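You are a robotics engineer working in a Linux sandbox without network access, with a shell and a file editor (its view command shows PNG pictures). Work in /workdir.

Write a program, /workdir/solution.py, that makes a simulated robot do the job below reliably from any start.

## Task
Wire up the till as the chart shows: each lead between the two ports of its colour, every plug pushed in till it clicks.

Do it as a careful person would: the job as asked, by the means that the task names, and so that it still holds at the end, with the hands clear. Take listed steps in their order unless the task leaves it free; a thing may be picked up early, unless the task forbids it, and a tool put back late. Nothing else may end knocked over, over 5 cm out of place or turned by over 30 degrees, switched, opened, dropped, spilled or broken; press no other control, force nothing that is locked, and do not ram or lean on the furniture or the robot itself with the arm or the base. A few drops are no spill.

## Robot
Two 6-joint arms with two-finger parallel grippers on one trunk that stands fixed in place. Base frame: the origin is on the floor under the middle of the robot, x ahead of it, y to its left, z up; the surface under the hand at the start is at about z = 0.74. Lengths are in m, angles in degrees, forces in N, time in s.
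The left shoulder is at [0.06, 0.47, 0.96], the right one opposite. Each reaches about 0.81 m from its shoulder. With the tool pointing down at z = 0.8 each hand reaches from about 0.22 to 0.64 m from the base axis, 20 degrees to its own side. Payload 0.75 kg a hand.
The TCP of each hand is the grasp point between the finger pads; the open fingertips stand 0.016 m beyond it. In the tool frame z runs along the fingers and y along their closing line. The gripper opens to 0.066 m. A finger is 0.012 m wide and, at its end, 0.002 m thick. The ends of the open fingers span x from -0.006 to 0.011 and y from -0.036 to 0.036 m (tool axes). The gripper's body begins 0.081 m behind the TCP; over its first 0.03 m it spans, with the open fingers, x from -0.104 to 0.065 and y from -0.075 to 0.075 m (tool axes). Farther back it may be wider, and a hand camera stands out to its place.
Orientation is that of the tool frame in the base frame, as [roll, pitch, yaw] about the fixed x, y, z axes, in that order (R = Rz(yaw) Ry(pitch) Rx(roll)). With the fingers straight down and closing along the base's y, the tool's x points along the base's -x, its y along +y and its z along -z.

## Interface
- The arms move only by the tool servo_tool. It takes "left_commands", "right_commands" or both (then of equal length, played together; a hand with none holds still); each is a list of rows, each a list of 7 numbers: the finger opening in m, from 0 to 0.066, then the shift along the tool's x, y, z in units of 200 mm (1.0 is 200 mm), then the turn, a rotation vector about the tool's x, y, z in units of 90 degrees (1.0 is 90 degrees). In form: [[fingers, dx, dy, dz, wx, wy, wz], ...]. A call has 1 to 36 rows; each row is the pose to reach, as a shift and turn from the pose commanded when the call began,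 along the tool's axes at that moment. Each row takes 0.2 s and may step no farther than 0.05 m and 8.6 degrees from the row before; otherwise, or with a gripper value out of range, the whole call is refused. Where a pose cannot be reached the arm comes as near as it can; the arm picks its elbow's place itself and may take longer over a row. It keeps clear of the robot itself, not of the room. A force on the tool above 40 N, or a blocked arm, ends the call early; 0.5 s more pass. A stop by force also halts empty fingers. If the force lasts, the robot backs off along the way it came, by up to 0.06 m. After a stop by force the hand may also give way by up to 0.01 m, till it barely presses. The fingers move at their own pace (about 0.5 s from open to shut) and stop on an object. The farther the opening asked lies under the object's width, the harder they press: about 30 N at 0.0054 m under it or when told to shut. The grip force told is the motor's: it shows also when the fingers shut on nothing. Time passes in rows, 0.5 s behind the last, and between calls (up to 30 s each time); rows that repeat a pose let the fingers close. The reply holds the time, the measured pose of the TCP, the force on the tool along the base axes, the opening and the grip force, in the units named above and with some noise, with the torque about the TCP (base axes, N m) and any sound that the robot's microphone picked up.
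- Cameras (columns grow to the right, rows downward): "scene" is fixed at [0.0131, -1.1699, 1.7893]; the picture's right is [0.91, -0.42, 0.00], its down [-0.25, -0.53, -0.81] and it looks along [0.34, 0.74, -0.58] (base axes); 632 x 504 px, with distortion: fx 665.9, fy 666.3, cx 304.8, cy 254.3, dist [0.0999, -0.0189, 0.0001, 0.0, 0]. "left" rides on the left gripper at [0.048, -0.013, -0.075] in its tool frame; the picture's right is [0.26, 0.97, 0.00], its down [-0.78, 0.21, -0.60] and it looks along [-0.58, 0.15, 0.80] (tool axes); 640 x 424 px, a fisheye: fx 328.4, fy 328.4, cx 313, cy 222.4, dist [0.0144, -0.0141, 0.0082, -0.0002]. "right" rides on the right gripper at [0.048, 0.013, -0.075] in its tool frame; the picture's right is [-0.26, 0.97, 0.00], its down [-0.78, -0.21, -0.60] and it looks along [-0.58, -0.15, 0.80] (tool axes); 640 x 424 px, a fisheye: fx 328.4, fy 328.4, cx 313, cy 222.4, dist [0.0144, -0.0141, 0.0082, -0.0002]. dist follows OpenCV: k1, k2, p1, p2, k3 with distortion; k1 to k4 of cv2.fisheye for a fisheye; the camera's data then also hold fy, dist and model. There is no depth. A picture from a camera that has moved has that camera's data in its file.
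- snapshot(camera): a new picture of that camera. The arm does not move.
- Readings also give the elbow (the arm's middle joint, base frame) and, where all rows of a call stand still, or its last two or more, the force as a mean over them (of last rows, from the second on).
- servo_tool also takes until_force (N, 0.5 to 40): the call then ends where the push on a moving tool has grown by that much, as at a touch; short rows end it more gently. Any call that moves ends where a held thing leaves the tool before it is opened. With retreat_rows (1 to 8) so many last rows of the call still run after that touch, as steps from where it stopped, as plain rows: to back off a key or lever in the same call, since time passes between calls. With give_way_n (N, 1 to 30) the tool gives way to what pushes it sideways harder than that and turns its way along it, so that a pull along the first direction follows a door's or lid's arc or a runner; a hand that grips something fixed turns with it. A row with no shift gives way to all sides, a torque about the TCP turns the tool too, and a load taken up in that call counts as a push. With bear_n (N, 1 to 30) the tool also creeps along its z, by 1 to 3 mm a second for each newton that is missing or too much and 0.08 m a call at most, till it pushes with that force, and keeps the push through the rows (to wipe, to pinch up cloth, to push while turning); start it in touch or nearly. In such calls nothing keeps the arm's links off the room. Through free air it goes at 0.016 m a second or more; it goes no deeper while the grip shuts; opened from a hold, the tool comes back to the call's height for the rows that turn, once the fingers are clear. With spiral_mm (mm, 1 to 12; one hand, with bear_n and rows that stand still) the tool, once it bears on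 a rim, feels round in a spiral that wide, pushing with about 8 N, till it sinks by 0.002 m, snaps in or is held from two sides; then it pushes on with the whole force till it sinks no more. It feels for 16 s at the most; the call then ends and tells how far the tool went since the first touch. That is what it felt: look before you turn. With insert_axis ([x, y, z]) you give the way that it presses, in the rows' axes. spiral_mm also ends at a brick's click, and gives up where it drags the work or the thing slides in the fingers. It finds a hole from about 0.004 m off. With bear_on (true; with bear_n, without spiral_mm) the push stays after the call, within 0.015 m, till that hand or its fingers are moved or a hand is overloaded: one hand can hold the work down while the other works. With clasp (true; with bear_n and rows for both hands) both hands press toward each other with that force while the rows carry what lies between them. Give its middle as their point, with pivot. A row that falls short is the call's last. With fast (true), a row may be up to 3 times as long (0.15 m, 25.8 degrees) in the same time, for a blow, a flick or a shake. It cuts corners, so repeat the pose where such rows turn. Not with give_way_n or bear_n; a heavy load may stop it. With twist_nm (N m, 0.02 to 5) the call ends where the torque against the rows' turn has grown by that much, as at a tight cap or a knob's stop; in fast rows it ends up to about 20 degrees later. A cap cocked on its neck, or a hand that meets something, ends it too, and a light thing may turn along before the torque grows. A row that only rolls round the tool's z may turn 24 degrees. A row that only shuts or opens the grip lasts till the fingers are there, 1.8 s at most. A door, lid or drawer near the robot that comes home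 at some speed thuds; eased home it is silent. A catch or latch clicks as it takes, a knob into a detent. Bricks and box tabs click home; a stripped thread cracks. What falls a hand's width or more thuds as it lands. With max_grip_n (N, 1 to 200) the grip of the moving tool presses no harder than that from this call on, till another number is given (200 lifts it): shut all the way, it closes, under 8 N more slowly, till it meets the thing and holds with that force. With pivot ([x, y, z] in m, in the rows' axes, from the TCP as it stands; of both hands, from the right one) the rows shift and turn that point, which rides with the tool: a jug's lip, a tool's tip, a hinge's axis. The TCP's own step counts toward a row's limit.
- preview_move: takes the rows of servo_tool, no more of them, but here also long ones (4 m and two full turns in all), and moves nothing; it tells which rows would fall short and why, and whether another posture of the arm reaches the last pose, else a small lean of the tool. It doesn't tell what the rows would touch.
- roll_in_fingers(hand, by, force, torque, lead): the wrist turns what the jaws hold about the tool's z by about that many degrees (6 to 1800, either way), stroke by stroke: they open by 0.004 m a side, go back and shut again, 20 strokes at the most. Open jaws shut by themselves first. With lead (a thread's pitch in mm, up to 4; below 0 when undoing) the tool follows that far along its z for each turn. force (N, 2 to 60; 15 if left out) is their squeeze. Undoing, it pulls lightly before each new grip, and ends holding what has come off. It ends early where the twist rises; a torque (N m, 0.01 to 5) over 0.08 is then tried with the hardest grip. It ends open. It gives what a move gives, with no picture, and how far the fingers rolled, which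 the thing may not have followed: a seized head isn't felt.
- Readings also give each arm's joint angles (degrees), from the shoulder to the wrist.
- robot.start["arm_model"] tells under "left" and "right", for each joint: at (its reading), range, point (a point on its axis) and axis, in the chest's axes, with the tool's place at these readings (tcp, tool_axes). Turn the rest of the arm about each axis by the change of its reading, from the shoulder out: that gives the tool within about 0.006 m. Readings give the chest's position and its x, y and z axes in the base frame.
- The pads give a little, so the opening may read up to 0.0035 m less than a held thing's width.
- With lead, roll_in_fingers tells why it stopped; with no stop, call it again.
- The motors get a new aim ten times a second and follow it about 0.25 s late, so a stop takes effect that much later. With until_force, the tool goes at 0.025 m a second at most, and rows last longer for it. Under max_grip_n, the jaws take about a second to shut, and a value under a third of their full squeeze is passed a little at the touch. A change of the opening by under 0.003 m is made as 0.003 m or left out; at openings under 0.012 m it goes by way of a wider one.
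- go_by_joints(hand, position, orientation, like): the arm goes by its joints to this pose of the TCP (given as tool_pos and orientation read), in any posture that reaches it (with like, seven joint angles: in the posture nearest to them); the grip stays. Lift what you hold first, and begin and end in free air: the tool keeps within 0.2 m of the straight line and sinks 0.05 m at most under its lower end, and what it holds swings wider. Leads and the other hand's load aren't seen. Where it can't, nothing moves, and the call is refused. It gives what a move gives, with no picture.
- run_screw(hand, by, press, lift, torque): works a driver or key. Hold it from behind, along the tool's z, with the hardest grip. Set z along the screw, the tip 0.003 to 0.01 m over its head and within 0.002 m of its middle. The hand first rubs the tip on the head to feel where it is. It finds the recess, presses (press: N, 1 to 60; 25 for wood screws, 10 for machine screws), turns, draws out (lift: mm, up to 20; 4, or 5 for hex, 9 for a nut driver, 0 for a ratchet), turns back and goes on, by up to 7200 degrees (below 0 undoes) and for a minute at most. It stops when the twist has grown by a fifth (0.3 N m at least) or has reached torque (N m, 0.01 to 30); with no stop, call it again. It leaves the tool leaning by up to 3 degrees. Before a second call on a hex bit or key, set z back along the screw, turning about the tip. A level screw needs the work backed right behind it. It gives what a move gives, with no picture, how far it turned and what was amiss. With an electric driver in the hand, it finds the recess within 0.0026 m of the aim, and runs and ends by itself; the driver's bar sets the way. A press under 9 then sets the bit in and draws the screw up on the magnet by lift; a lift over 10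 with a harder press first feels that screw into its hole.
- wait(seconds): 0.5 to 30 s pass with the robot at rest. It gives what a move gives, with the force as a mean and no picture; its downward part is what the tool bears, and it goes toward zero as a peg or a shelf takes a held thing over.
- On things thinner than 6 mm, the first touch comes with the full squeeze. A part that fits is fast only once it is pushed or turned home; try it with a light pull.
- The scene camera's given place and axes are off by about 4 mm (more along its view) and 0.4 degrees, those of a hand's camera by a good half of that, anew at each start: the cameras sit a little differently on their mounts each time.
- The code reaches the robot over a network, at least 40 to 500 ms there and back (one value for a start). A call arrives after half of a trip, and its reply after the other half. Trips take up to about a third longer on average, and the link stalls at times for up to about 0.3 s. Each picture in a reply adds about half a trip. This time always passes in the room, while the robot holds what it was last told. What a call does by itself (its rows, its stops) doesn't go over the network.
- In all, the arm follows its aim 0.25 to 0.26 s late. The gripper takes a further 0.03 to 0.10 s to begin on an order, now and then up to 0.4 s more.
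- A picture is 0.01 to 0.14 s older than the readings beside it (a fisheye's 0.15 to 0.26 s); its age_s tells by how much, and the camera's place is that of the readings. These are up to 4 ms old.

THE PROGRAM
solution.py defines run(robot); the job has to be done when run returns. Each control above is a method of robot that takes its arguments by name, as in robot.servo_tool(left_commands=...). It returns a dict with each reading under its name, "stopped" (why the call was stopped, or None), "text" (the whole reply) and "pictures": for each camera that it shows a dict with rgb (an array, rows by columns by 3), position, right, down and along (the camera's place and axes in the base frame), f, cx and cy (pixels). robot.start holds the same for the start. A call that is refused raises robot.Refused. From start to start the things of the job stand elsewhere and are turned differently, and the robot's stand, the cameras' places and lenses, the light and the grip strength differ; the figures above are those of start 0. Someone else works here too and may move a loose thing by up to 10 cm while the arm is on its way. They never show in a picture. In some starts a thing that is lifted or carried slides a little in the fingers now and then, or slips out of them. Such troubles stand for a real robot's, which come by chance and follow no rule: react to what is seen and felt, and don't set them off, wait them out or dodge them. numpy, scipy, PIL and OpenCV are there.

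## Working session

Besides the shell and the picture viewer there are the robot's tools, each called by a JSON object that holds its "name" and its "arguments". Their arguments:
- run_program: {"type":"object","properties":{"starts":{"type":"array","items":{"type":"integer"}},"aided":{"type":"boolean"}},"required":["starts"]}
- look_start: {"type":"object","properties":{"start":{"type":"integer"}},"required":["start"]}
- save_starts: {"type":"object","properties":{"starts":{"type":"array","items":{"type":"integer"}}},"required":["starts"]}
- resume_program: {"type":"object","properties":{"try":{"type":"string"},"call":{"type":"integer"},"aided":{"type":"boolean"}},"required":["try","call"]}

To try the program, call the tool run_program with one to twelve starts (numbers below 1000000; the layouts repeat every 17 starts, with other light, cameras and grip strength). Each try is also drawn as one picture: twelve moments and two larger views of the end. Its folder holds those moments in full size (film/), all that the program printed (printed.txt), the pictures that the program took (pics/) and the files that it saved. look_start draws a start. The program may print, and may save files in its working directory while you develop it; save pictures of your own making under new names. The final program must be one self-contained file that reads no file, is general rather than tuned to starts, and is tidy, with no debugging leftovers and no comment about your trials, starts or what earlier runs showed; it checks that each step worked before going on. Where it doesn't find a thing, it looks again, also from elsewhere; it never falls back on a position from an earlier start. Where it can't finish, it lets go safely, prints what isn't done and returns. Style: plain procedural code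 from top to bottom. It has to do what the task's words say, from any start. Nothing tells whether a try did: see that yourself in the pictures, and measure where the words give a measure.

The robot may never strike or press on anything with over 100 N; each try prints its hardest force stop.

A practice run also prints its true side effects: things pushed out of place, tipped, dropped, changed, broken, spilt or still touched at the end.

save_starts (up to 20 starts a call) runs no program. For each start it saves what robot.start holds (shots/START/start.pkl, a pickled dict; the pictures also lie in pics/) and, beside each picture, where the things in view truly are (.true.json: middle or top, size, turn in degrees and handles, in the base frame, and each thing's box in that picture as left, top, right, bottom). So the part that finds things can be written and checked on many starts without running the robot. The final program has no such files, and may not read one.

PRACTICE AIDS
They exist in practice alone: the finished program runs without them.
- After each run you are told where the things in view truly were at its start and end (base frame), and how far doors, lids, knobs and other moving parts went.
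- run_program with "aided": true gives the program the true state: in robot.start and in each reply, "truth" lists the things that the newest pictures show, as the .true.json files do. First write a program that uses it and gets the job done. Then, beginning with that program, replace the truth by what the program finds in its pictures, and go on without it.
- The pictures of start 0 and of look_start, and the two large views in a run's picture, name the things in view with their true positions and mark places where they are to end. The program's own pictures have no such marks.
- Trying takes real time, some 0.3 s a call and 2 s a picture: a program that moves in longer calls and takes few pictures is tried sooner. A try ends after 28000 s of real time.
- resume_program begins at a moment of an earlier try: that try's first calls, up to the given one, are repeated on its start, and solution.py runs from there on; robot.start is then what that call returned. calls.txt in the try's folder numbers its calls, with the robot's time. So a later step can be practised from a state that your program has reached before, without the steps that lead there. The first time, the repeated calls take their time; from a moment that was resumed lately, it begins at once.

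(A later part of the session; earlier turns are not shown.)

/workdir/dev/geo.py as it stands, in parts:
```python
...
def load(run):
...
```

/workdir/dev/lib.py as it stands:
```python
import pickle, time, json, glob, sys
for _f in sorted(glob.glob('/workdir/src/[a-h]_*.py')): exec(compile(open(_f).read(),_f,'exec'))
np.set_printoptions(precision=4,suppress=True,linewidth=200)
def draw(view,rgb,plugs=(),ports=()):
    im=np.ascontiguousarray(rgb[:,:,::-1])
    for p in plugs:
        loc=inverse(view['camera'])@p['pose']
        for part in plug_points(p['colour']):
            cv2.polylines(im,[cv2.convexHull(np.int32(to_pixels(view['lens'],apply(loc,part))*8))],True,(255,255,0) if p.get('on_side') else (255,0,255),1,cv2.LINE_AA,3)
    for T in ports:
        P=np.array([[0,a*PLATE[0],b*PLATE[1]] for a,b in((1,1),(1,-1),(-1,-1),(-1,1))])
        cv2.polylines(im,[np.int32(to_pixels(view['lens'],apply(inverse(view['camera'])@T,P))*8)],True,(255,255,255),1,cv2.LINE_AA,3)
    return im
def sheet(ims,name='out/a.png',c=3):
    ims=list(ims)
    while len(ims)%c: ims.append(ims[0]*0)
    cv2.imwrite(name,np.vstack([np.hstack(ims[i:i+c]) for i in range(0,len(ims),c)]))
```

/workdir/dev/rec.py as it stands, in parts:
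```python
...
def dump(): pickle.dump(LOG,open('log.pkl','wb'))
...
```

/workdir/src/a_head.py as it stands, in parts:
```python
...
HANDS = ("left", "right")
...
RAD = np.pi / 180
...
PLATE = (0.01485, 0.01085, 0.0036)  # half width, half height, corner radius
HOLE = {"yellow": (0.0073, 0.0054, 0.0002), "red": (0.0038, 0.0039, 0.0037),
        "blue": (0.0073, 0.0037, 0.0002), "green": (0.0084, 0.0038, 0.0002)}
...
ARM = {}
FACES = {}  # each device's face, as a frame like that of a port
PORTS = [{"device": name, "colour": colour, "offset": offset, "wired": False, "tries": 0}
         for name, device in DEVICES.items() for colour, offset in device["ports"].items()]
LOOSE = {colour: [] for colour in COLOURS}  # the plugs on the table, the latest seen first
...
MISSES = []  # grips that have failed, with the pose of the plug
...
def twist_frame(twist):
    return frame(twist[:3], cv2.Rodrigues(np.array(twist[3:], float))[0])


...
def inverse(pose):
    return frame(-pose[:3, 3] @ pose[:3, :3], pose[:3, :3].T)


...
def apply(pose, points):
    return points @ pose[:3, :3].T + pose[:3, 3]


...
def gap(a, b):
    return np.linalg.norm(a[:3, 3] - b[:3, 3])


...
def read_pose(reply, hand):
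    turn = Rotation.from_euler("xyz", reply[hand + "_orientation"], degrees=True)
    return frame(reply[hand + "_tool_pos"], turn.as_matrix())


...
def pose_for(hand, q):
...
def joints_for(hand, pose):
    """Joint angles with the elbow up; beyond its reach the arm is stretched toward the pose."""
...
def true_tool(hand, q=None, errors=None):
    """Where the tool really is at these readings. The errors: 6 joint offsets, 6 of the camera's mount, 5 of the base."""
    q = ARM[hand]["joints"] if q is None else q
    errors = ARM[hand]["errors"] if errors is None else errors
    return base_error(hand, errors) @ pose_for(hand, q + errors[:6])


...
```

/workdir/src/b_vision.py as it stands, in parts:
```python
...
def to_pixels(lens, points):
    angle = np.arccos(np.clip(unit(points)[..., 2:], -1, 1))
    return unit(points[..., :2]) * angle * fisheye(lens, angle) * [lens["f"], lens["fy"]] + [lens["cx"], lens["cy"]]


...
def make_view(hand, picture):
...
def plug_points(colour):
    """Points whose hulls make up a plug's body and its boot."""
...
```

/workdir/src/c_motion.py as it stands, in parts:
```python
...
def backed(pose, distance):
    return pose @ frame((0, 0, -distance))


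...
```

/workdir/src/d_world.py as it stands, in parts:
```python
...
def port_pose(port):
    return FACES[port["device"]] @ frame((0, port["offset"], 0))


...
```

```bash
cd /workdir && cat > dev/t20.py <<'E'
exec(open('dev/lib.py').read())
L=pickle.load(open('runs/012_start0/log.pkl','rb'))
for d in L: d['pictures']={}; d.pop('cords',None)
pickle.dump(L,open('out/l12.pkl','wb'))
E
python dev/t20.py; cat > dev/an.py <<'E'
exec(open('dev/lib.py').read())
def jac(hand,q):
    T=pose_for(hand,q); J=np.zeros((6,6))
    for j in range(6):
        U=pose_for(hand,q+np.eye(6)[j]*1e-5)
        J[:3,j]=(U[:3,3]-T[:3,3])/1e-5; J[3:,j]=Rotation.from_matrix(U[:3,:3]@T[:3,:3].T).as_rotvec()/1e-5
    return J
def table(L):
    ARM.update(L[1]['state']['ARM']); R=[]
    cmd={h:read_pose(L[0],h) for h in HANDS}; last={h:joints_for(h,cmd[h]) for h in HANDS}
    for i,d in enumerate(L):
        if d['call']!='servo_tool': continue
        for h in HANDS:
            if h+'_commands' not in d['kw']: continue
            row=np.array(d['kw'][h+'_commands'][-1]); T=read_pose(d,h); q=joints_for(h,T)
            mine=d['state']['ARM'][h]['aim']@twist_frame(np.r_[row[1:4]*0.2,row[4:]*np.pi/2])
            cmd[h]=T if 'measured one' in d['text'] else cmd[h]@twist_frame(np.r_[row[1:4]*0.2,row[4:]*np.pi/2])
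            W=np.r_[d.get(h+'_mean force',d[h+'_ft_force']),d[h+'_ft_torque']]
            R.append(dict(i=i,h=h,q=q,mv=q-last[h],dq=joints_for(h,mine)-q,dq2=joints_for(h,cmd[h])-q,tau=-jac(h,q).T@W,W=W,n=len(d['kw'][h+'_commands']),T=T)); last[h]=q
    return R
E
cat > dev/t21.py <<'E'
exec(open('dev/an.py').read())
L=pickle.load(open('out/l12.pkl','rb')); R=table(L)
np.set_printoptions(precision=2,suppress=True,linewidth=220,formatter={'float':lambda x:'%6.2f'%x})
a,b=map(int,sys.argv[1:3])
for r in R:
    if a<=r['i']<=b: print(r['i'],r['h'][0],'%2d'%r['n'],'mv',r['mv']/RAD,'dq',r['dq']/RAD,'tau',r['tau'])
E
python dev/t21.py 177 268
```

```text
177 r  5 mv [  0.01  -0.06   0.17   0.19  -0.10  -0.16] dq [  0.51   0.28   0.65  -0.10  -0.32   0.19] tau [  1.68   5.75   4.87  -0.47   1.38   0.00]
178 r  5 mv [  0.40  -5.20  -0.43  -3.51   5.88   4.84] dq [  0.11  -2.31  -0.18   0.45  -0.37  -0.32] tau [  0.02  -3.72  -1.75   0.45  -0.01   0.02]
180 r 36 mv [-12.07 -14.20  29.37 -67.28 -11.39 176.40] dq [ -0.27   0.44   0.42  -0.34  -0.68   0.10] tau [ -0.18   2.06   1.70   0.24   0.06  -0.07]
181 r  2 mv [ -0.04   0.03  -0.02   0.14   0.02  -0.23] dq [ -0.23   0.40   0.45  -0.49  -0.71   0.33] tau [ -0.16   2.00   1.61   0.24   0.05  -0.05]
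182 r  5 mv [ -2.02   1.24  -2.00   0.06  -0.63  -2.43] dq [ -0.26   0.29  -0.02  -0.29  -0.59   0.21] tau [  0.45  -0.06  -3.10  -0.42  -1.93   0.01]
184 r  4 mv [ -2.19   0.56  -1.31   1.90  -0.54  -3.49] dq [ -0.29   0.33  -0.11  -0.20  -0.61   0.15] tau [  0.63  -0.15  -3.15  -0.34  -1.97   0.03]
186 r  3 mv [ -0.63   0.01   0.56  -1.55  -1.72  -0.10] dq [ -0.11  -1.00   0.52  -0.77  -0.34   0.60] tau [ -0.93   0.21   2.48   0.10   1.24  -0.10]
187 r  3 mv [ -0.45   0.06  -0.30  -0.45  -0.04   0.05] dq [ -0.14   0.28  -0.25  -0.49  -0.07   0.10] tau [  0.48  -0.05  -2.51  -0.45  -1.55  -0.10]
188 r  3 mv [ -0.35   0.01  -0.32   0.10  -0.09  -1.05] dq [ -0.09   0.48  -0.44  -0.16   0.31   0.22] tau [  0.55  -0.05  -3.12  -0.42  -1.72  -0.02]
189 r  3 mv [ -0.41   0.43  -0.88   1.13   0.83  -1.17] dq [  0.00   0.42  -0.20  -0.72   0.10   0.90] tau [  0.60  -0.27  -3.33  -0.42  -1.56   0.03]
190 r  3 mv [ -0.05   0.23  -0.21  -0.02  -0.04  -0.03] dq [ -0.11   0.35  -0.25  -0.63   0.15   0.68] tau [  0.44  -0.41  -3.37  -0.46  -1.57   0.04]
191 r  3 mv [ -0.07   0.05  -0.14   0.22   0.10  -0.37] dq [ -0.21   0.33  -0.29  -0.73   0.09   0.73] tau [  0.20  -0.52  -3.64  -0.55  -1.61   0.03]
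192 r  3 mv [ -0.08   0.04  -0.12   0.22   0.04  -0.28] dq [ -0.32   0.32  -0.36  -0.83   0.10   0.69] tau [ -0.12  -0.48  -3.89  -0.70  -1.69  -0.00]
193 r  3 mv [ -0.04   0.05  -0.11   0.04   0.02  -0.09] dq [ -0.47   0.29  -0.42  -0.75   0.12   0.46] tau [ -0.38  -0.59  -4.40  -0.78  -1.92   0.04]
194 r  3 mv [ -0.04   0.10  -0.25   0.41   0.32  -0.41] dq [ -0.62   0.19  -0.31  -1.05  -0.17   0.56] tau [ -0.72  -0.84  -5.15  -1.07  -2.19  -0.01]
195 r  3 mv [ -0.08   0.05  -0.13   0.21   0.09  -0.36] dq [ -0.73   0.14  -0.34  -1.13  -0.22   0.59] tau [ -1.41  -0.69  -4.46  -1.03  -1.82   0.03]
196 r  3 mv [ -0.10  -0.04  -0.07   0.25   0.01  -0.42] dq [ -0.82   0.17  -0.44  -1.24  -0.16   0.67] tau [ -1.58  -0.69  -4.96  -1.16  -2.06   0.01]
197 r  3 mv [ -0.05  -0.01  -0.06   0.21   0.04  -0.24] dq [ -0.95   0.21  -0.55  -1.34  -0.17   0.61] tau [ -1.97  -0.50  -5.26  -1.32  -2.13  -0.03]
198 r  2 mv [  0.02   0.02  -0.04   0.02   0.05   0.26] dq [ -0.20   0.53  -0.36  -0.17  -0.00  -0.41] tau [ -0.29   0.40  -3.27  -0.58  -1.69  -0.01]
199 r 10 mv [  4.22  -1.66   4.30  -1.35  -0.15   5.49] dq [  0.15  -1.94   0.48  -0.36   0.29   0.51] tau [ -0.66  -1.08   2.98   0.27   2.26  -0.04]
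200 r  4 mv [  2.32  -1.84   2.57  -2.03   0.15   3.99] dq [  0.20  -1.85   0.53  -0.49  -0.07   0.77] tau [ -0.80  -0.95   3.00   0.30   1.95  -0.02]
201 r  5 mv [ -2.09   0.74  -1.70   0.29  -0.70  -2.12] dq [ -0.09   0.48  -0.30  -0.47  -0.17   0.28] tau [  0.53  -0.18  -3.26  -0.43  -1.98   0.00]
203 r  5 mv [ -2.49   1.34  -2.27   1.85  -0.56  -4.06] dq [ -0.09   0.55  -0.41  -0.28   0.27   0.31] tau [  0.54  -0.37  -3.37  -0.42  -1.63   0.00]
205 r  3 mv [ -0.18   0.23  -0.11  -1.91   0.05   1.32] dq [ -0.14   0.58  -0.29  -0.47  -0.02   0.01] tau [  0.16   0.82  -1.42  -0.26  -1.20  -0.04]
206 r  3 mv [ -0.55   0.55  -0.39  -0.18  -0.27  -1.09] dq [ -0.27   0.33  -0.36  -0.06  -0.06  -0.48] tau [  0.35   0.10  -2.94  -0.46  -1.72  -0.02]
207 r  3 mv [ -0.34   0.00  -0.09   0.08  -0.14  -0.31] dq [ -0.30   0.27  -0.53   0.26  -0.06  -0.68] tau [  0.55  -0.37  -3.17  -0.36  -1.86   0.04]
208 r  3 mv [ -0.49   0.06  -0.86   1.06  -0.10  -1.42] dq [ -0.13   0.27  -0.10  -0.36   0.01   0.14] tau [  0.35   0.14  -1.99  -0.36  -1.34  -0.07]
209 r  3 mv [ -0.03   0.04  -0.02  -0.00  -0.13  -0.02] dq [ -0.36   0.29  -0.00  -0.45  -0.08   0.04] tau [ -0.68   1.26  -0.25  -0.19  -0.56  -0.04]
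210 r  3 mv [ -0.19  -0.06   0.28   0.16  -0.41  -0.76] dq [ -0.45   0.35   0.36  -0.71   0.10   0.68] tau [ -1.37   2.78   1.87   0.09   0.42  -0.04]
211 r  3 mv [ -0.01   0.02  -0.03   0.00   0.06  -0.11] dq [ -0.67   0.32   0.38  -0.68  -0.04   0.54] tau [ -1.95   2.92   1.67  -0.02   0.31  -0.03]
212 r  3 mv [ -0.06   0.01   0.01  -0.02  -0.03  -0.20] dq [ -0.84   0.31   0.34  -0.61  -0.08   0.48] tau [ -2.25   3.18   2.12   0.13   0.52   0.07]
213 r  3 mv [ -0.24   0.00  -0.00   0.01  -0.10  -0.22] dq [ -0.83   0.31   0.27  -0.56  -0.02   0.43] tau [ -2.45   3.11   1.79   0.02   0.40   0.05]
214 r  3 mv [ -0.06   0.02  -0.15   0.46   0.12  -0.03] dq [ -0.94   0.37  -0.29  -0.90  -0.11   0.16] tau [ -2.22   1.37  -2.40  -0.67  -1.29   0.09]
215 r  2 mv [ -0.02   0.00  -0.04   0.05  -0.02   0.47] dq [ -0.16   0.55  -0.36  -0.20  -0.23  -0.62] tau [  0.15   2.13  -0.71  -0.11  -1.27  -0.10]
216 r 10 mv [  4.17  -1.81   4.47  -1.44  -0.09   5.99] dq [  0.24  -1.80   0.35  -0.55   0.30   0.29] tau [ -0.54  -1.13   2.93   0.25   2.12  -0.06]
217 r  4 mv [  2.41  -1.36   1.34  -1.12   1.66   2.98] dq [  0.07  -1.73   0.28  -0.16   0.22  -0.27] tau [ -0.74  -1.26   2.85   0.21   2.10  -0.05]
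218 r  5 mv [ -2.22   0.86  -1.91   0.89  -0.51  -2.76] dq [ -0.08   0.50  -0.38  -0.46  -0.06  -0.15] tau [  0.58   0.03  -3.06  -0.53  -1.88  -0.09]
220 r  5 mv [ -2.23   1.33  -2.60   2.47   0.16  -4.18] dq [ -0.14   0.52  -0.51   0.02   0.59  -0.21] tau [  0.62  -0.41  -3.46  -0.45  -1.62   0.00]
222 r  3 mv [ -0.30   0.20  -0.41  -0.52   0.38  -0.20] dq [ -0.15   0.52  -0.30  -0.87   0.09   0.46] tau [  0.53  -0.20  -3.17  -0.56  -1.46  -0.09]
223 r  3 mv [ -0.53   0.16  -0.13  -0.81  -0.44   0.27] dq [ -0.15   0.57  -0.41  -0.59  -0.17   0.14] tau [  0.50   0.40  -2.60  -0.42  -1.77  -0.08]
224 r  3 mv [ -0.43   0.33  -0.55   0.06  -0.38  -0.42] dq [ -0.06   0.43  -0.28  -0.23   0.11  -0.25] tau [  0.20   0.39  -2.18  -0.38  -1.50  -0.07]
225 r  3 mv [ -0.18  -0.03   0.09  -0.03  -0.22  -0.11] dq [ -0.10   0.51  -0.46  -0.16   0.28  -0.38] tau [  0.21   0.48  -1.83  -0.28  -1.35  -0.04]
226 r  3 mv [ -0.24   0.07  -0.13   0.04   0.05  -0.45] dq [ -0.04   0.53  -0.50  -0.12   0.22  -0.19] tau [  0.51  -0.03  -2.66  -0.24  -1.63   0.06]
227 r  3 mv [ -0.12   0.08  -0.16   0.26  -0.13  -0.26] dq [ -0.07   0.60  -0.64  -0.25   0.41  -0.22] tau [  0.43  -0.12  -3.96  -0.56  -2.04  -0.02]
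228 r  3 mv [  0.01   0.04  -0.07   0.03   0.03  -0.03] dq [ -0.26   0.64  -0.76  -0.18   0.39  -0.47] tau [  0.05  -0.09  -4.14  -0.66  -2.00   0.01]
229 r  3 mv [ -0.08   0.05  -0.17   0.43   0.12  -0.37] dq [ -0.37   0.66  -0.75  -0.53   0.26  -0.38] tau [ -0.43   0.42  -5.03  -0.93  -2.49  -0.04]
230 r  2 mv [  0.01   0.02  -0.03   0.02   0.04   0.44] dq [ -0.19   0.53  -0.37  -0.17  -0.29  -0.59] tau [ -0.19   1.75  -0.85  -0.20  -1.18  -0.10]
231 r 10 mv [  4.17  -1.86   4.51  -1.37  -0.29   5.75] dq [  0.25  -1.71   0.21  -0.50   0.55   0.41] tau [ -0.72  -0.94   3.09   0.26   2.18  -0.04]
232 r  4 mv [  2.11  -1.06   1.43  -0.69   0.82   2.15] dq [  0.19  -1.67   0.23  -0.17   0.57  -0.05] tau [ -0.72  -1.27   2.85   0.26   2.21  -0.01]
233 r  5 mv [ -1.96   1.01  -2.26   0.77   0.38  -2.50] dq [ -0.23   0.39  -0.05  -0.36  -0.29  -0.19] tau [  0.49  -0.35  -3.34  -0.44  -1.50   0.05]
235 r  5 mv [ -0.95   1.29  -0.33  -7.02  -1.35   4.57] dq [ -0.17   0.57  -0.29  -0.05   0.09  -0.14] tau [  0.03   1.02  -1.05  -0.19  -0.98  -0.02]
237 r  3 mv [ -0.66   0.26  -0.11  -0.17  -0.03  -0.89] dq [ -0.02   0.55  -0.13  -1.16  -0.25   0.46] tau [  0.55   0.42  -2.27  -0.46  -1.50  -0.10]
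238 r  3 mv [ -0.43   0.36  -0.32  -0.96  -0.29  -0.26] dq [ -0.06   0.40   0.02  -1.26  -0.51   0.71] tau [  0.71   0.16  -2.84  -0.51  -1.78  -0.08]
239 r  3 mv [ -0.38   0.02  -0.06  -0.24  -0.56  -0.32] dq [ -0.02   0.41  -0.10  -1.00  -0.26   0.86] tau [  0.49   0.18  -2.91  -0.54  -1.76  -0.08]
240 r  3 mv [ -0.24   0.03  -0.11   0.07  -0.11  -0.04] dq [ -0.06   0.58  -0.50  -0.64   0.08   0.54] tau [  0.52   0.44  -2.43  -0.44  -1.60  -0.06]
241 r  3 mv [ -0.10   0.26  -0.51   0.41   0.07  -0.45] dq [ -0.21   0.57  -0.57  -0.61   0.33   0.19] tau [  0.29   0.01  -3.94  -0.64  -1.75   0.05]
242 r  3 mv [ -0.02   0.05  -0.14   0.27   0.15  -0.28] dq [ -0.43   0.48  -0.44  -0.85   0.10   0.21] tau [ -0.37   0.18  -4.40  -0.87  -1.91   0.01]
243 r  3 mv [ -0.07  -0.01  -0.01   0.17  -0.08  -0.29] dq [ -0.61   0.44  -0.44  -0.98   0.10   0.24] tau [ -1.27   0.75  -3.49  -0.84  -1.40  -0.01]
244 r  3 mv [  0.03   0.05  -0.07   0.03   0.13  -0.01] dq [ -0.87   0.32  -0.37  -0.96  -0.10  -0.03] tau [ -2.19   1.34  -2.57  -0.81  -1.10  -0.03]
245 r  3 mv [ -0.14  -0.01   0.01  -0.20  -0.16  -0.13] dq [ -0.97   0.26  -0.39  -0.70   0.00  -0.19] tau [ -2.37   1.06  -2.14  -0.89  -0.98  -0.07]
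246 r  3 mv [  0.00   0.03  -0.06   0.04   0.07   0.05] dq [ -1.21   0.19  -0.35  -0.69  -0.14  -0.51] tau [ -2.82   1.08  -2.08  -0.89  -0.83  -0.04]
247 r  3 mv [ -0.07  -0.00  -0.01   0.17  -0.08  -0.29] dq [ -1.38   0.16  -0.37  -0.82  -0.13  -0.48] tau [ -3.57   1.14  -2.38  -1.02  -0.84  -0.03]
248 r  3 mv [ -0.01   0.01  -0.02   0.01   0.00  -0.02] dq [ -1.61   0.10  -0.37  -0.76  -0.20  -0.75] tau [ -3.84   1.17  -3.02  -1.19  -1.09  -0.02]
249 r  3 mv [ -0.02   0.03  -0.08   0.22   0.07  -0.30] dq [ -1.82   0.01  -0.31  -0.92  -0.33  -0.73] tau [ -4.51   1.30  -2.34  -1.19  -0.69  -0.03]
250 r  3 mv [ -0.14  -0.02   0.09   0.07  -0.22  -0.51] dq [ -1.92  -0.03  -0.41  -0.93  -0.17  -0.53] tau [ -4.99   1.24  -2.34  -1.18  -0.56   0.04]
251 r  3 mv [ -0.14   0.00  -0.03   0.18  -0.15  -0.28] dq [ -2.01  -0.11  -0.46  -0.98  -0.02  -0.61] tau [ -5.44   0.91  -2.02  -1.27  -0.20   0.02]
252 r  3 mv [ -0.04  -0.01  -0.03   0.20   0.00  -0.39] dq [ -2.18  -0.19  -0.50  -1.03  -0.01  -0.60] tau [ -5.58   0.67  -3.15  -1.50  -0.57   0.01]
253 r  3 mv [ -0.08  -0.01  -0.06   0.23  -0.05  -0.37] dq [ -2.32  -0.26  -0.53  -1.10   0.05  -0.61] tau [ -6.00   0.65  -2.53  -1.42  -0.26   0.03]
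254 r  3 mv [ -0.08  -0.01   0.00   0.16  -0.08  -0.46] dq [ -2.47  -0.34  -0.60  -1.11   0.13  -0.52] tau [ -6.96   0.39  -2.77  -1.61  -0.04   0.06]
255 r  3 mv [ -0.15  -0.01  -0.11   0.62  -0.03  -0.96] dq [ -2.54  -0.42  -0.56  -1.57   0.18   0.04] tau [ -6.75  -0.09  -4.11  -1.88  -0.31   0.07]
256 r  3 mv [ -0.07  -0.06   0.10  -0.03  -0.16  -0.02] dq [ -2.69  -1.61  -0.73  -1.37   0.36  -0.35] tau [ -7.98  -3.04  -2.50  -1.91   1.43   0.08]
257 r  3 mv [ -0.11  -0.02  -0.05   0.22  -0.04  -0.74] dq [ -2.79  -1.67  -0.79  -1.41   0.44  -0.01] tau [ -7.65  -4.16  -3.82  -2.05   1.16   0.16]
258 r  3 mv [ -0.14   0.02  -0.14   0.12  -0.12  -0.36] dq [ -2.87  -1.75  -0.74  -1.37   0.59  -0.03] tau [ -8.10  -4.12  -3.32  -2.00   1.43   0.20]
259 r  3 mv [ -0.09  -0.04   0.02   0.02  -0.18  -0.19] dq [ -3.02  -1.79  -0.77  -1.31   0.71  -0.15] tau [ -8.31  -4.41  -3.83  -2.13   1.28   0.15]
260 r  3 mv [ -0.33  -0.03  -0.05   0.24  -0.15  -0.61] dq [ -2.94  -1.83  -0.71  -1.50   0.78   0.18] tau [ -8.18  -4.76  -3.03  -1.99   1.78   0.17]
261 r  3 mv [ -0.23   0.00  -0.09   0.08  -0.10  -0.39] dq [ -2.91  -1.82  -0.73  -1.49   0.86   0.26] tau [ -8.12  -5.01  -3.34  -2.00   1.75   0.21]
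262 r  3 mv [ -1.13  -0.07  -0.01  -0.27  -0.06  -0.01] dq [ -1.96  -1.67  -0.90  -1.12   0.90  -0.01] tau [ -5.22  -5.16  -4.11  -1.73   0.97   0.14]
263 r  3 mv [ -0.06   0.34  -0.90   0.38   0.51  -0.33] dq [ -1.58  -0.22  -1.12  -1.05   0.98  -0.11] tau [ -3.55  -3.51  -6.50  -1.88  -1.11   0.08]
264 r  3 mv [  0.00   0.32  -0.55   0.06   0.26   0.04] dq [ -1.55   0.06  -1.37  -0.90   0.89  -0.37] tau [ -3.51  -2.54  -6.63  -1.85  -1.48   0.09]
265 r  3 mv [ -0.06   0.44  -0.77   0.15   0.35  -0.04] dq [ -1.53   0.10  -1.20  -0.94   0.61  -0.50] tau [ -3.27  -1.97  -6.70  -1.79  -1.84   0.07]
266 r  3 mv [ -0.06   0.28  -0.68   0.52   0.56  -0.46] dq [ -1.77   0.16  -0.87  -1.45  -0.00  -0.16] tau [ -3.75  -1.55  -6.77  -1.94  -1.94   0.01]
267 r  2 mv [ -0.01   0.02  -0.06   0.05   0.03   0.11] dq [ -0.17   0.53  -0.34  -0.20   0.02  -0.26] tau [  0.47   1.76  -1.70  -0.26  -1.29  -0.09]
268 r 10 mv [  4.24  -1.76   4.61  -1.80   0.33   6.32] dq [  0.01  -1.99   0.56  -0.37   0.01   0.03] tau [ -0.80  -1.23   2.88   0.29   2.20  -0.03]
```

```bash
cd /workdir && cat >> dev/an.py <<'E'
def jw(hand,q):
    f=lambda q: backed(pose_for(hand,q),ARM[hand]['tool'])[:3,3]
    return np.array([(f(q+np.eye(6)[j]*1e-5)-f(q))/1e-5 for j in range(3)]).T
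E
cat > dev/t22.py <<'E'
exec(open('dev/an.py').read())
L=pickle.load(open('out/l12.pkl','rb')); R=table(L)
np.set_printoptions(precision=2,suppress=True,linewidth=220,formatter={'float':lambda x:'%6.2f'%x})
print(ARM['left']['tool'])
for h in HANDS:
    S=[r for r in R if r['h']==h and r['n']>=4]
    u=np.array([-jw(h,r['q']).T@r['W'][:3] for r in S]); mv=np.array([r['mv'] for r in S])/RAD; dq=np.array([r['dq'] for r in S])/RAD
    for j in range(3):
        for s in (1,-1):
            k=mv[:,j]*s>1.0
            print(h,j,s,k.sum(),'u',np.percentile(u[k,j],[10,25,50,75,90]),'dq',np.percentile(dq[k,j],[10,25,50,75,90]))
    for j in range(3,6):
        for s in (1,-1):
            k=mv[:,j]*s>1.0
            print(h,j,s,k.sum(),'dq',np.percentile(dq[k,j],[10,25,50,75,90]))
a,b=map(int,sys.argv[1:3])
for r in R:
    if a<=r['i']<=b: print(r['i'],r['h'][0],'%2d'%r['n'],'mv',r['mv']/RAD,'dq',r['dq']/RAD,'u',-jw(r['h'],r['q']).T@r['W'][:3],'T',r['W'][3:])
E
python dev/t22.py 74 105
```

```text
0.199714521254715
left 0 1 118 u [ -0.01   0.06   0.18   0.28   0.34] dq [  0.02   0.10   0.18   0.22   0.28]
left 0 -1 128 u [ -0.33  -0.28  -0.21  -0.15  -0.08] dq [ -0.27  -0.20  -0.13  -0.02   0.38]
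left 1 1 161 u [  1.08   1.25   1.50   1.69   1.80] dq [  0.09   0.27   0.41   0.53   0.67]
left 1 -1 126 u [ -3.01  -2.83  -2.52  -1.82  -1.46] dq [ -1.93  -1.67  -1.35  -0.91  -0.60]
left 2 1 117 u [  0.96   1.13   1.29   1.55   1.64] dq [  0.06   0.22   0.40   0.56   0.65]
left 2 -1 136 u [ -2.03  -1.95  -1.67  -1.48  -1.18] dq [ -0.71  -0.54  -0.41  -0.23  -0.08]
left 3 1 131 dq [ -0.54  -0.28  -0.09   0.13   0.24]
left 3 -1 124 dq [ -0.95  -0.47  -0.18   0.01   0.21]
left 4 1 133 dq [ -0.23  -0.04   0.15   0.28   0.47]
left 4 -1 142 dq [ -0.56  -0.43  -0.29  -0.11   0.05]
left 5 1 140 dq [ -0.20  -0.04   0.16   0.38   0.56]
left 5 -1 147 dq [ -0.32  -0.14   0.06   0.30   0.63]
right 0 1 99 u [ -0.02   0.04   0.13   0.25   0.33] dq [  0.03   0.07   0.14   0.20   0.26]
right 0 -1 105 u [ -0.31  -0.23  -0.17  -0.13  -0.05] dq [ -0.24  -0.17  -0.11  -0.03   0.41]
right 1 1 109 u [  1.17   1.37   1.58   1.87   2.02] dq [  0.12   0.40   0.55   0.74   1.05]
right 1 -1 123 u [ -3.40  -3.08  -2.67  -2.06  -1.83] dq [ -2.01  -1.77  -1.35  -0.94  -0.80]
right 2 1 107 u [  0.85   0.99   1.30   1.42   1.49] dq [  0.07   0.21   0.31   0.46   0.56]
right 2 -1 117 u [ -1.86  -1.74  -1.58  -1.21  -0.98] dq [ -0.64  -0.50  -0.32  -0.16   0.09]
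right 3 1 103 dq [ -0.72  -0.30  -0.04   0.21   0.45]
right 3 -1 99 dq [ -0.64  -0.42  -0.24  -0.02   0.20]
right 4 1 104 dq [ -0.24  -0.01   0.15   0.27   0.43]
right 4 -1 96 dq [ -0.59  -0.47  -0.33  -0.09   0.07]
right 5 1 114 dq [ -0.16   0.01   0.19   0.41   0.57]
right 5 -1 113 dq [ -0.40  -0.27  -0.08   0.18   0.56]
74 l 27 mv [-14.36 -15.93  28.18 -19.58  -0.79 108.70] dq [ -0.23   0.77   0.40  -0.61  -0.19   0.38] u [ -0.23   1.55   1.60] T [  0.14   0.20   0.07]
75 l  5 mv [ -1.05   2.32  -3.35   0.86   1.18  -1.99] dq [ -0.30   0.63  -0.42  -0.43  -0.07   0.21] u [ -0.16   1.12  -2.03] T [ -0.14  -0.17  -0.09]
77 l  4 mv [ -1.13   2.08  -4.10   2.13   3.12  -2.59] dq [ -0.24   0.73  -0.63  -0.66   0.12   0.51] u [ -0.33   1.15  -1.98] T [ -0.07  -0.18  -0.05]
79 l  3 mv [ -0.18   0.75  -1.06  -0.80   0.26   0.65] dq [ -0.15   0.66  -0.51  -1.06   0.09   0.85] u [ -0.13   1.18  -2.00] T [ -0.15  -0.14  -0.02]
80 l  3 mv [ -0.20   0.49  -0.72  -0.66   0.11   0.05] dq [ -0.23   0.80  -0.88  -0.42   0.43   0.37] u [ -0.15   1.30  -1.94] T [ -0.20  -0.12  -0.01]
81 l  3 mv [ -0.39   0.87  -1.71   1.01   1.03  -0.74] dq [ -0.24   0.60  -0.50  -0.46   0.13  -0.02] u [ -0.36   1.03  -2.03] T [ -0.11  -0.18  -0.08]
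82 l  3 mv [ -0.34   0.16  -0.26   0.39   0.05  -1.25] dq [ -0.05   0.68  -0.66  -0.93   0.12   0.75] u [ -0.42   1.49  -1.63] T [  0.10   0.08   0.01]
83 l  3 mv [ -0.00   0.26  -0.49  -0.02   0.14  -0.01] dq [ -0.08   0.60  -0.56  -0.86   0.19   0.67] u [ -0.31   1.36  -1.82] T [  0.02  -0.06  -0.02]
84 l  3 mv [ -0.16   0.13  -0.23   0.13  -0.07  -0.27] dq [ -0.03   0.64  -0.66  -0.93   0.41   0.78] u [ -0.28   1.20  -1.97] T [ -0.06  -0.16  -0.07]
85 l  3 mv [ -0.03   0.17  -0.34   0.03   0.18   0.02] dq [ -0.08   0.66  -0.67  -0.91   0.39   0.62] u [ -0.19   1.49  -2.10] T [ -0.08  -0.24  -0.04]
86 l  3 mv [ -0.03   0.10  -0.21  -0.02   0.23  -0.02] dq [ -0.15   0.74  -0.80  -0.82   0.29   0.49] u [ -0.34   2.01  -2.22] T [ -0.09  -0.21  -0.08]
87 l  3 mv [ -0.03   0.26  -0.53  -0.24   0.47   0.03] dq [ -0.20   0.67  -0.63  -0.53  -0.03   0.32] u [ -0.63   2.19  -2.25] T [ -0.16  -0.11   0.00]
88 l  3 mv [  0.03   0.07  -0.16  -0.13   0.14   0.12] dq [ -0.28   0.80  -0.84  -0.35  -0.00   0.10] u [ -0.59   2.62  -2.31] T [ -0.14  -0.20   0.04]
89 l  3 mv [ -0.04   0.25  -0.42   0.06   0.16  -0.10] dq [ -0.30   0.75  -0.79  -0.36  -0.00   0.10] u [ -0.51   2.47  -2.43] T [ -0.11  -0.21  -0.03]
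90 l  3 mv [ -0.01   0.15  -0.34   0.13   0.50  -0.06] dq [ -0.39   0.77  -0.80  -0.44  -0.35  -0.01] u [ -0.90   2.70  -2.87] T [ -0.04  -0.24   0.01]
91 l  3 mv [ -0.05   0.11  -0.20   0.09   0.18  -0.04] dq [ -0.45   0.82  -0.94  -0.47  -0.35  -0.12] u [ -0.94   3.15  -2.85] T [ -0.05  -0.27  -0.03]
92 l  3 mv [ -0.07   0.19  -0.35   0.14   0.23  -0.21] dq [ -0.46   0.78  -0.95  -0.56  -0.39  -0.07] u [ -1.01   3.52  -2.90] T [ -0.08  -0.25  -0.06]
93 l  3 mv [ -0.04   0.08  -0.19   0.20   0.27  -0.22] dq [ -0.52   0.84  -1.11  -0.69  -0.46  -0.01] u [ -1.44   3.41  -3.13] T [ -0.02  -0.21  -0.06]
94 l  3 mv [ -0.04   0.23  -0.37  -0.02   0.26  -0.05] dq [ -0.59   0.73  -1.09  -0.61  -0.51  -0.13] u [ -1.42   3.76  -3.23] T [  0.01  -0.25  -0.03]
95 l  3 mv [ -0.04   0.14  -0.31   0.17   0.46  -0.31] dq [ -0.66   0.69  -1.14  -0.72  -0.71   0.00] u [ -1.67   4.07  -3.56] T [ -0.01  -0.26  -0.03]
96 l  3 mv [ -0.05   0.08  -0.18   0.19   0.27  -0.22] dq [ -0.71   0.69  -1.32  -0.85  -0.71   0.05] u [ -1.94   3.98  -3.91] T [  0.02  -0.26  -0.05]
97 l  3 mv [ -0.07   0.23  -0.41  -0.04   0.18  -0.26] dq [ -0.74   0.53  -1.27  -0.75  -0.62   0.14] u [ -1.83   3.53  -3.51] T [  0.13  -0.01  -0.07]
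98 l  3 mv [ -0.06   0.09  -0.21   0.19   0.28  -0.23] dq [ -0.79   0.51  -1.43  -0.87  -0.61   0.19] u [ -1.86   3.01  -4.34] T [  0.01  -0.18  -0.09]
99 l  3 mv [ -0.03   0.12  -0.29   0.15   0.46  -0.28] dq [ -0.86   0.45  -1.51  -0.96  -0.77   0.31] u [ -2.17   3.01  -4.54] T [  0.04  -0.19  -0.09]
100 l  3 mv [ -0.06   0.07  -0.17   0.20   0.25  -0.33] dq [ -0.91   0.43  -1.70  -1.10  -0.72   0.47] u [ -2.45   2.85  -4.93] T [  0.09  -0.21  -0.12]
101 l  3 mv [ -0.11   0.05  -0.19   0.22   0.29  -0.40] dq [ -0.91   0.44  -1.88  -1.26  -0.71   0.69] u [ -2.79   2.73  -5.22] T [  0.12  -0.18  -0.11]
102 l  3 mv [ -0.01   0.27  -0.56   0.13   0.84  -0.08] dq [ -0.98   0.25  -1.70  -1.33  -1.25   0.63] u [ -2.93   3.17  -5.73] T [ -0.01  -0.11  -0.12]
103 l  3 mv [  0.00   0.11  -0.23   0.01   0.35   0.06] dq [ -1.06   0.20  -1.87  -1.29  -1.28   0.43] u [ -3.46   3.21  -5.99] T [  0.04  -0.13  -0.17]
104 l  3 mv [  0.02   0.17  -0.27   0.00   0.33   0.09] dq [ -1.15   0.08  -2.00  -1.24  -1.26   0.21] u [ -3.38   3.07  -6.27] T [  0.08  -0.14  -0.11]
105 l  3 mv [ -0.02   0.19  -0.41   0.17   0.63  -0.10] dq [ -1.20  -0.10  -1.99  -1.36  -1.51   0.17] u [ -3.74   2.63  -6.69] T [  0.09   0.04   0.07]
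```

```bash
cd /workdir && cat >> dev/an.py <<'E'
def load(run): return pickle.load(open(glob.glob(f'runs/{run}*/log.pkl')[0],'rb'))
def setstate(S):
    ARM.update(S['ARM']); FACES.clear(); FACES.update(S['FACES']); LOOSE.update(S['LOOSE']); MISSES[:]=S['MISSES']; PORTS[:]=S['PORTS']
def getview(L,i):
    setstate(L[i]['state']); (h,p),=L[i]['pictures'].items(); p=dict(p); p['rgb']=cv2.imdecode(p['png'],1); return make_view(h,p),p['rgb']
def overlay(v,rgb,c,plugs=(),ports=(),box=(60,300,150,470),k=2,edges=True):
    im=cv2.resize(np.ascontiguousarray(np.uint8(np.clip(255*(rgb[box[0]:box[1],box[2]:box[3],::-1]/255.)**0.7,0,255))),None,fx=k,fy=k,interpolation=cv2.INTER_CUBIC)
    def px(P): return np.int32(((to_pixels(v['lens'],P)-[box[2],box[0]]+0.5)*k-0.5)*8)
    C=inverse(v['camera'])
    if edges:
        for p in px(v['edges'][c][0]): cv2.circle(im,tuple(int(x) for x in p),4,(255,255,255),-1,cv2.LINE_AA,3)
    for T in plugs:
        for part in plug_points(c): cv2.polylines(im,[cv2.convexHull(px(apply(C@T,part)))],True,(255,0,255),1,cv2.LINE_AA,3)
    for T in ports:
        for a,b in (PLATE[:2],HOLE[c][:2]):
            cv2.polylines(im,[px(apply(C@T,np.array([[0,a*s,b*t] for s,t in((1,1),(1,-1),(-1,-1),(-1,1))])))],True,(0,255,255),1,cv2.LINE_AA,3)
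    return im
def pp(T): return f"{(T[:3,3]*1000).round(1)} {Rotation.from_matrix(T[:3,:3]).as_euler('xyz',degrees=True).round(1)}"
E
cat > dev/t23.py <<'E'
exec(open('dev/an.py').read())
L=load(sys.argv[1]); ims=[]
for i in map(int,sys.argv[2:]):
    v,rgb=getview(L,i); setstate(L[i+1]['state']); h=v['hand']; ld=ARM[h]['load']; c=ld['colour']; Q=true_tool(h,v['joints'])@ld['pose']
    port=min([p for p in PORTS if p['colour']==c],key=lambda p:gap(port_pose(p),Q))
    ims.append(overlay(v,rgb,c,[Q],[port_pose(port)],box=(90,290,210,420),k=2,edges=False))
    print(i,pp(Q),pp(port_pose(port)),[(t['name'],t['centre'],t.get('yaw'),t.get('tilt')) for t in L[i].get('truth',[]) if (c+' plug' in t['name'] and t['centre'][2]>0.77) or ' lead' not in t['name'] and 'plug' not in t['name']])
sheet(ims,c=3)
E
python dev/t23.py 012 183 185 289 291 916 918
```

```text
183 [ 459.3 -253.3  786.2] [ -0.5  -0.7 -25.6] [ 507.8 -278.9  785.5] [  0.    0.  -25.8] [('green plug', [0.456, -0.25, 0.786], -115.0, 90), ('counter scale', [0.572, -0.367, 0.788], -115.0, 0), ('till computer', [0.619, -0.083, 0.868], -90.0, 0), ('receipt printer', [0.582, 0.152, 0.807], -90.0, 0), ('cash drawer', [0.637, 0.381, 0.785], -91.0, 0)]
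185 [ 470.5 -260.5  786. ] [ -0.3   1.  -25.8] [ 505.8 -277.5  786.5] [  0.    0.  -24.7] [('green plug', [0.468, -0.257, 0.785], -116.0, 89), ('counter scale', [0.572, -0.367, 0.788], -115.0, 0), ('till computer', [0.619, -0.083, 0.868], -90.0, 0), ('wiring chart', [0.86, -0.424, 0.873], -86.0, 0), ('receipt printer', [0.582, 0.152, 0.807], -90.0, 0)]
289 [ 464.4 -157.1  787.4] [-0.1  0.5 -0.2] [ 518.7 -156.3  787.5] [0.  0.  0.7] [('green plug', [0.461, -0.154, 0.786], -90.0, 89), ('till computer', [0.619, -0.083, 0.868], -90.0, 0), ('counter scale', [0.585, -0.378, 0.788], -117.0, 0), ('receipt printer', [0.582, 0.152, 0.807], -90.0, 0), ('cash drawer', [0.637, 0.381, 0.785], -91.0, 0)]
291 [ 477.7 -157.2  787.6] [-0.3  0.4  0.5] [ 518.8 -156.3  787.5] [0.  0.  1.1] [('green plug', [0.475, -0.155, 0.786], -90.0, 89), ('till computer', [0.619, -0.083, 0.868], -90.0, 0), ('counter scale', [0.585, -0.378, 0.788], -117.0, 0), ('receipt printer', [0.582, 0.152, 0.807], -90.0, 0), ('cash drawer', [0.637, 0.381, 0.785], -91.0, 0)]
916 [464.7 -17.2 791.7] [ 0.7 -0.4  2.5] [517.8 -16.3 787.1] [0.  0.  2.1] [('blue plug', [0.461, -0.015, 0.791], -87.0, 89), ('till computer', [0.619, -0.083, 0.868], -90.0, 0), ('receipt printer', [0.586, 0.158, 0.807], -95.0, 0), ('counter scale', [0.594, -0.393, 0.788], -116.0, 0), ('cash drawer', [0.637, 0.381, 0.785], -91.0, 0)]
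918 [478.4 -16.4 790.6] [ 0.2 -0.4  2.2] [517.1 -16.1 787.8] [0.  0.  2.9] [('blue plug', [0.474, -0.014, 0.79], -88.0, 88), ('till computer', [0.619, -0.083, 0.868], -90.0, 0), ('receipt printer', [0.586, 0.158, 0.807], -95.0, 0), ('counter scale', [0.594, -0.393, 0.788], -116.0, 0), ('cash drawer', [0.637, 0.381, 0.785], -91.0, 0)]
```

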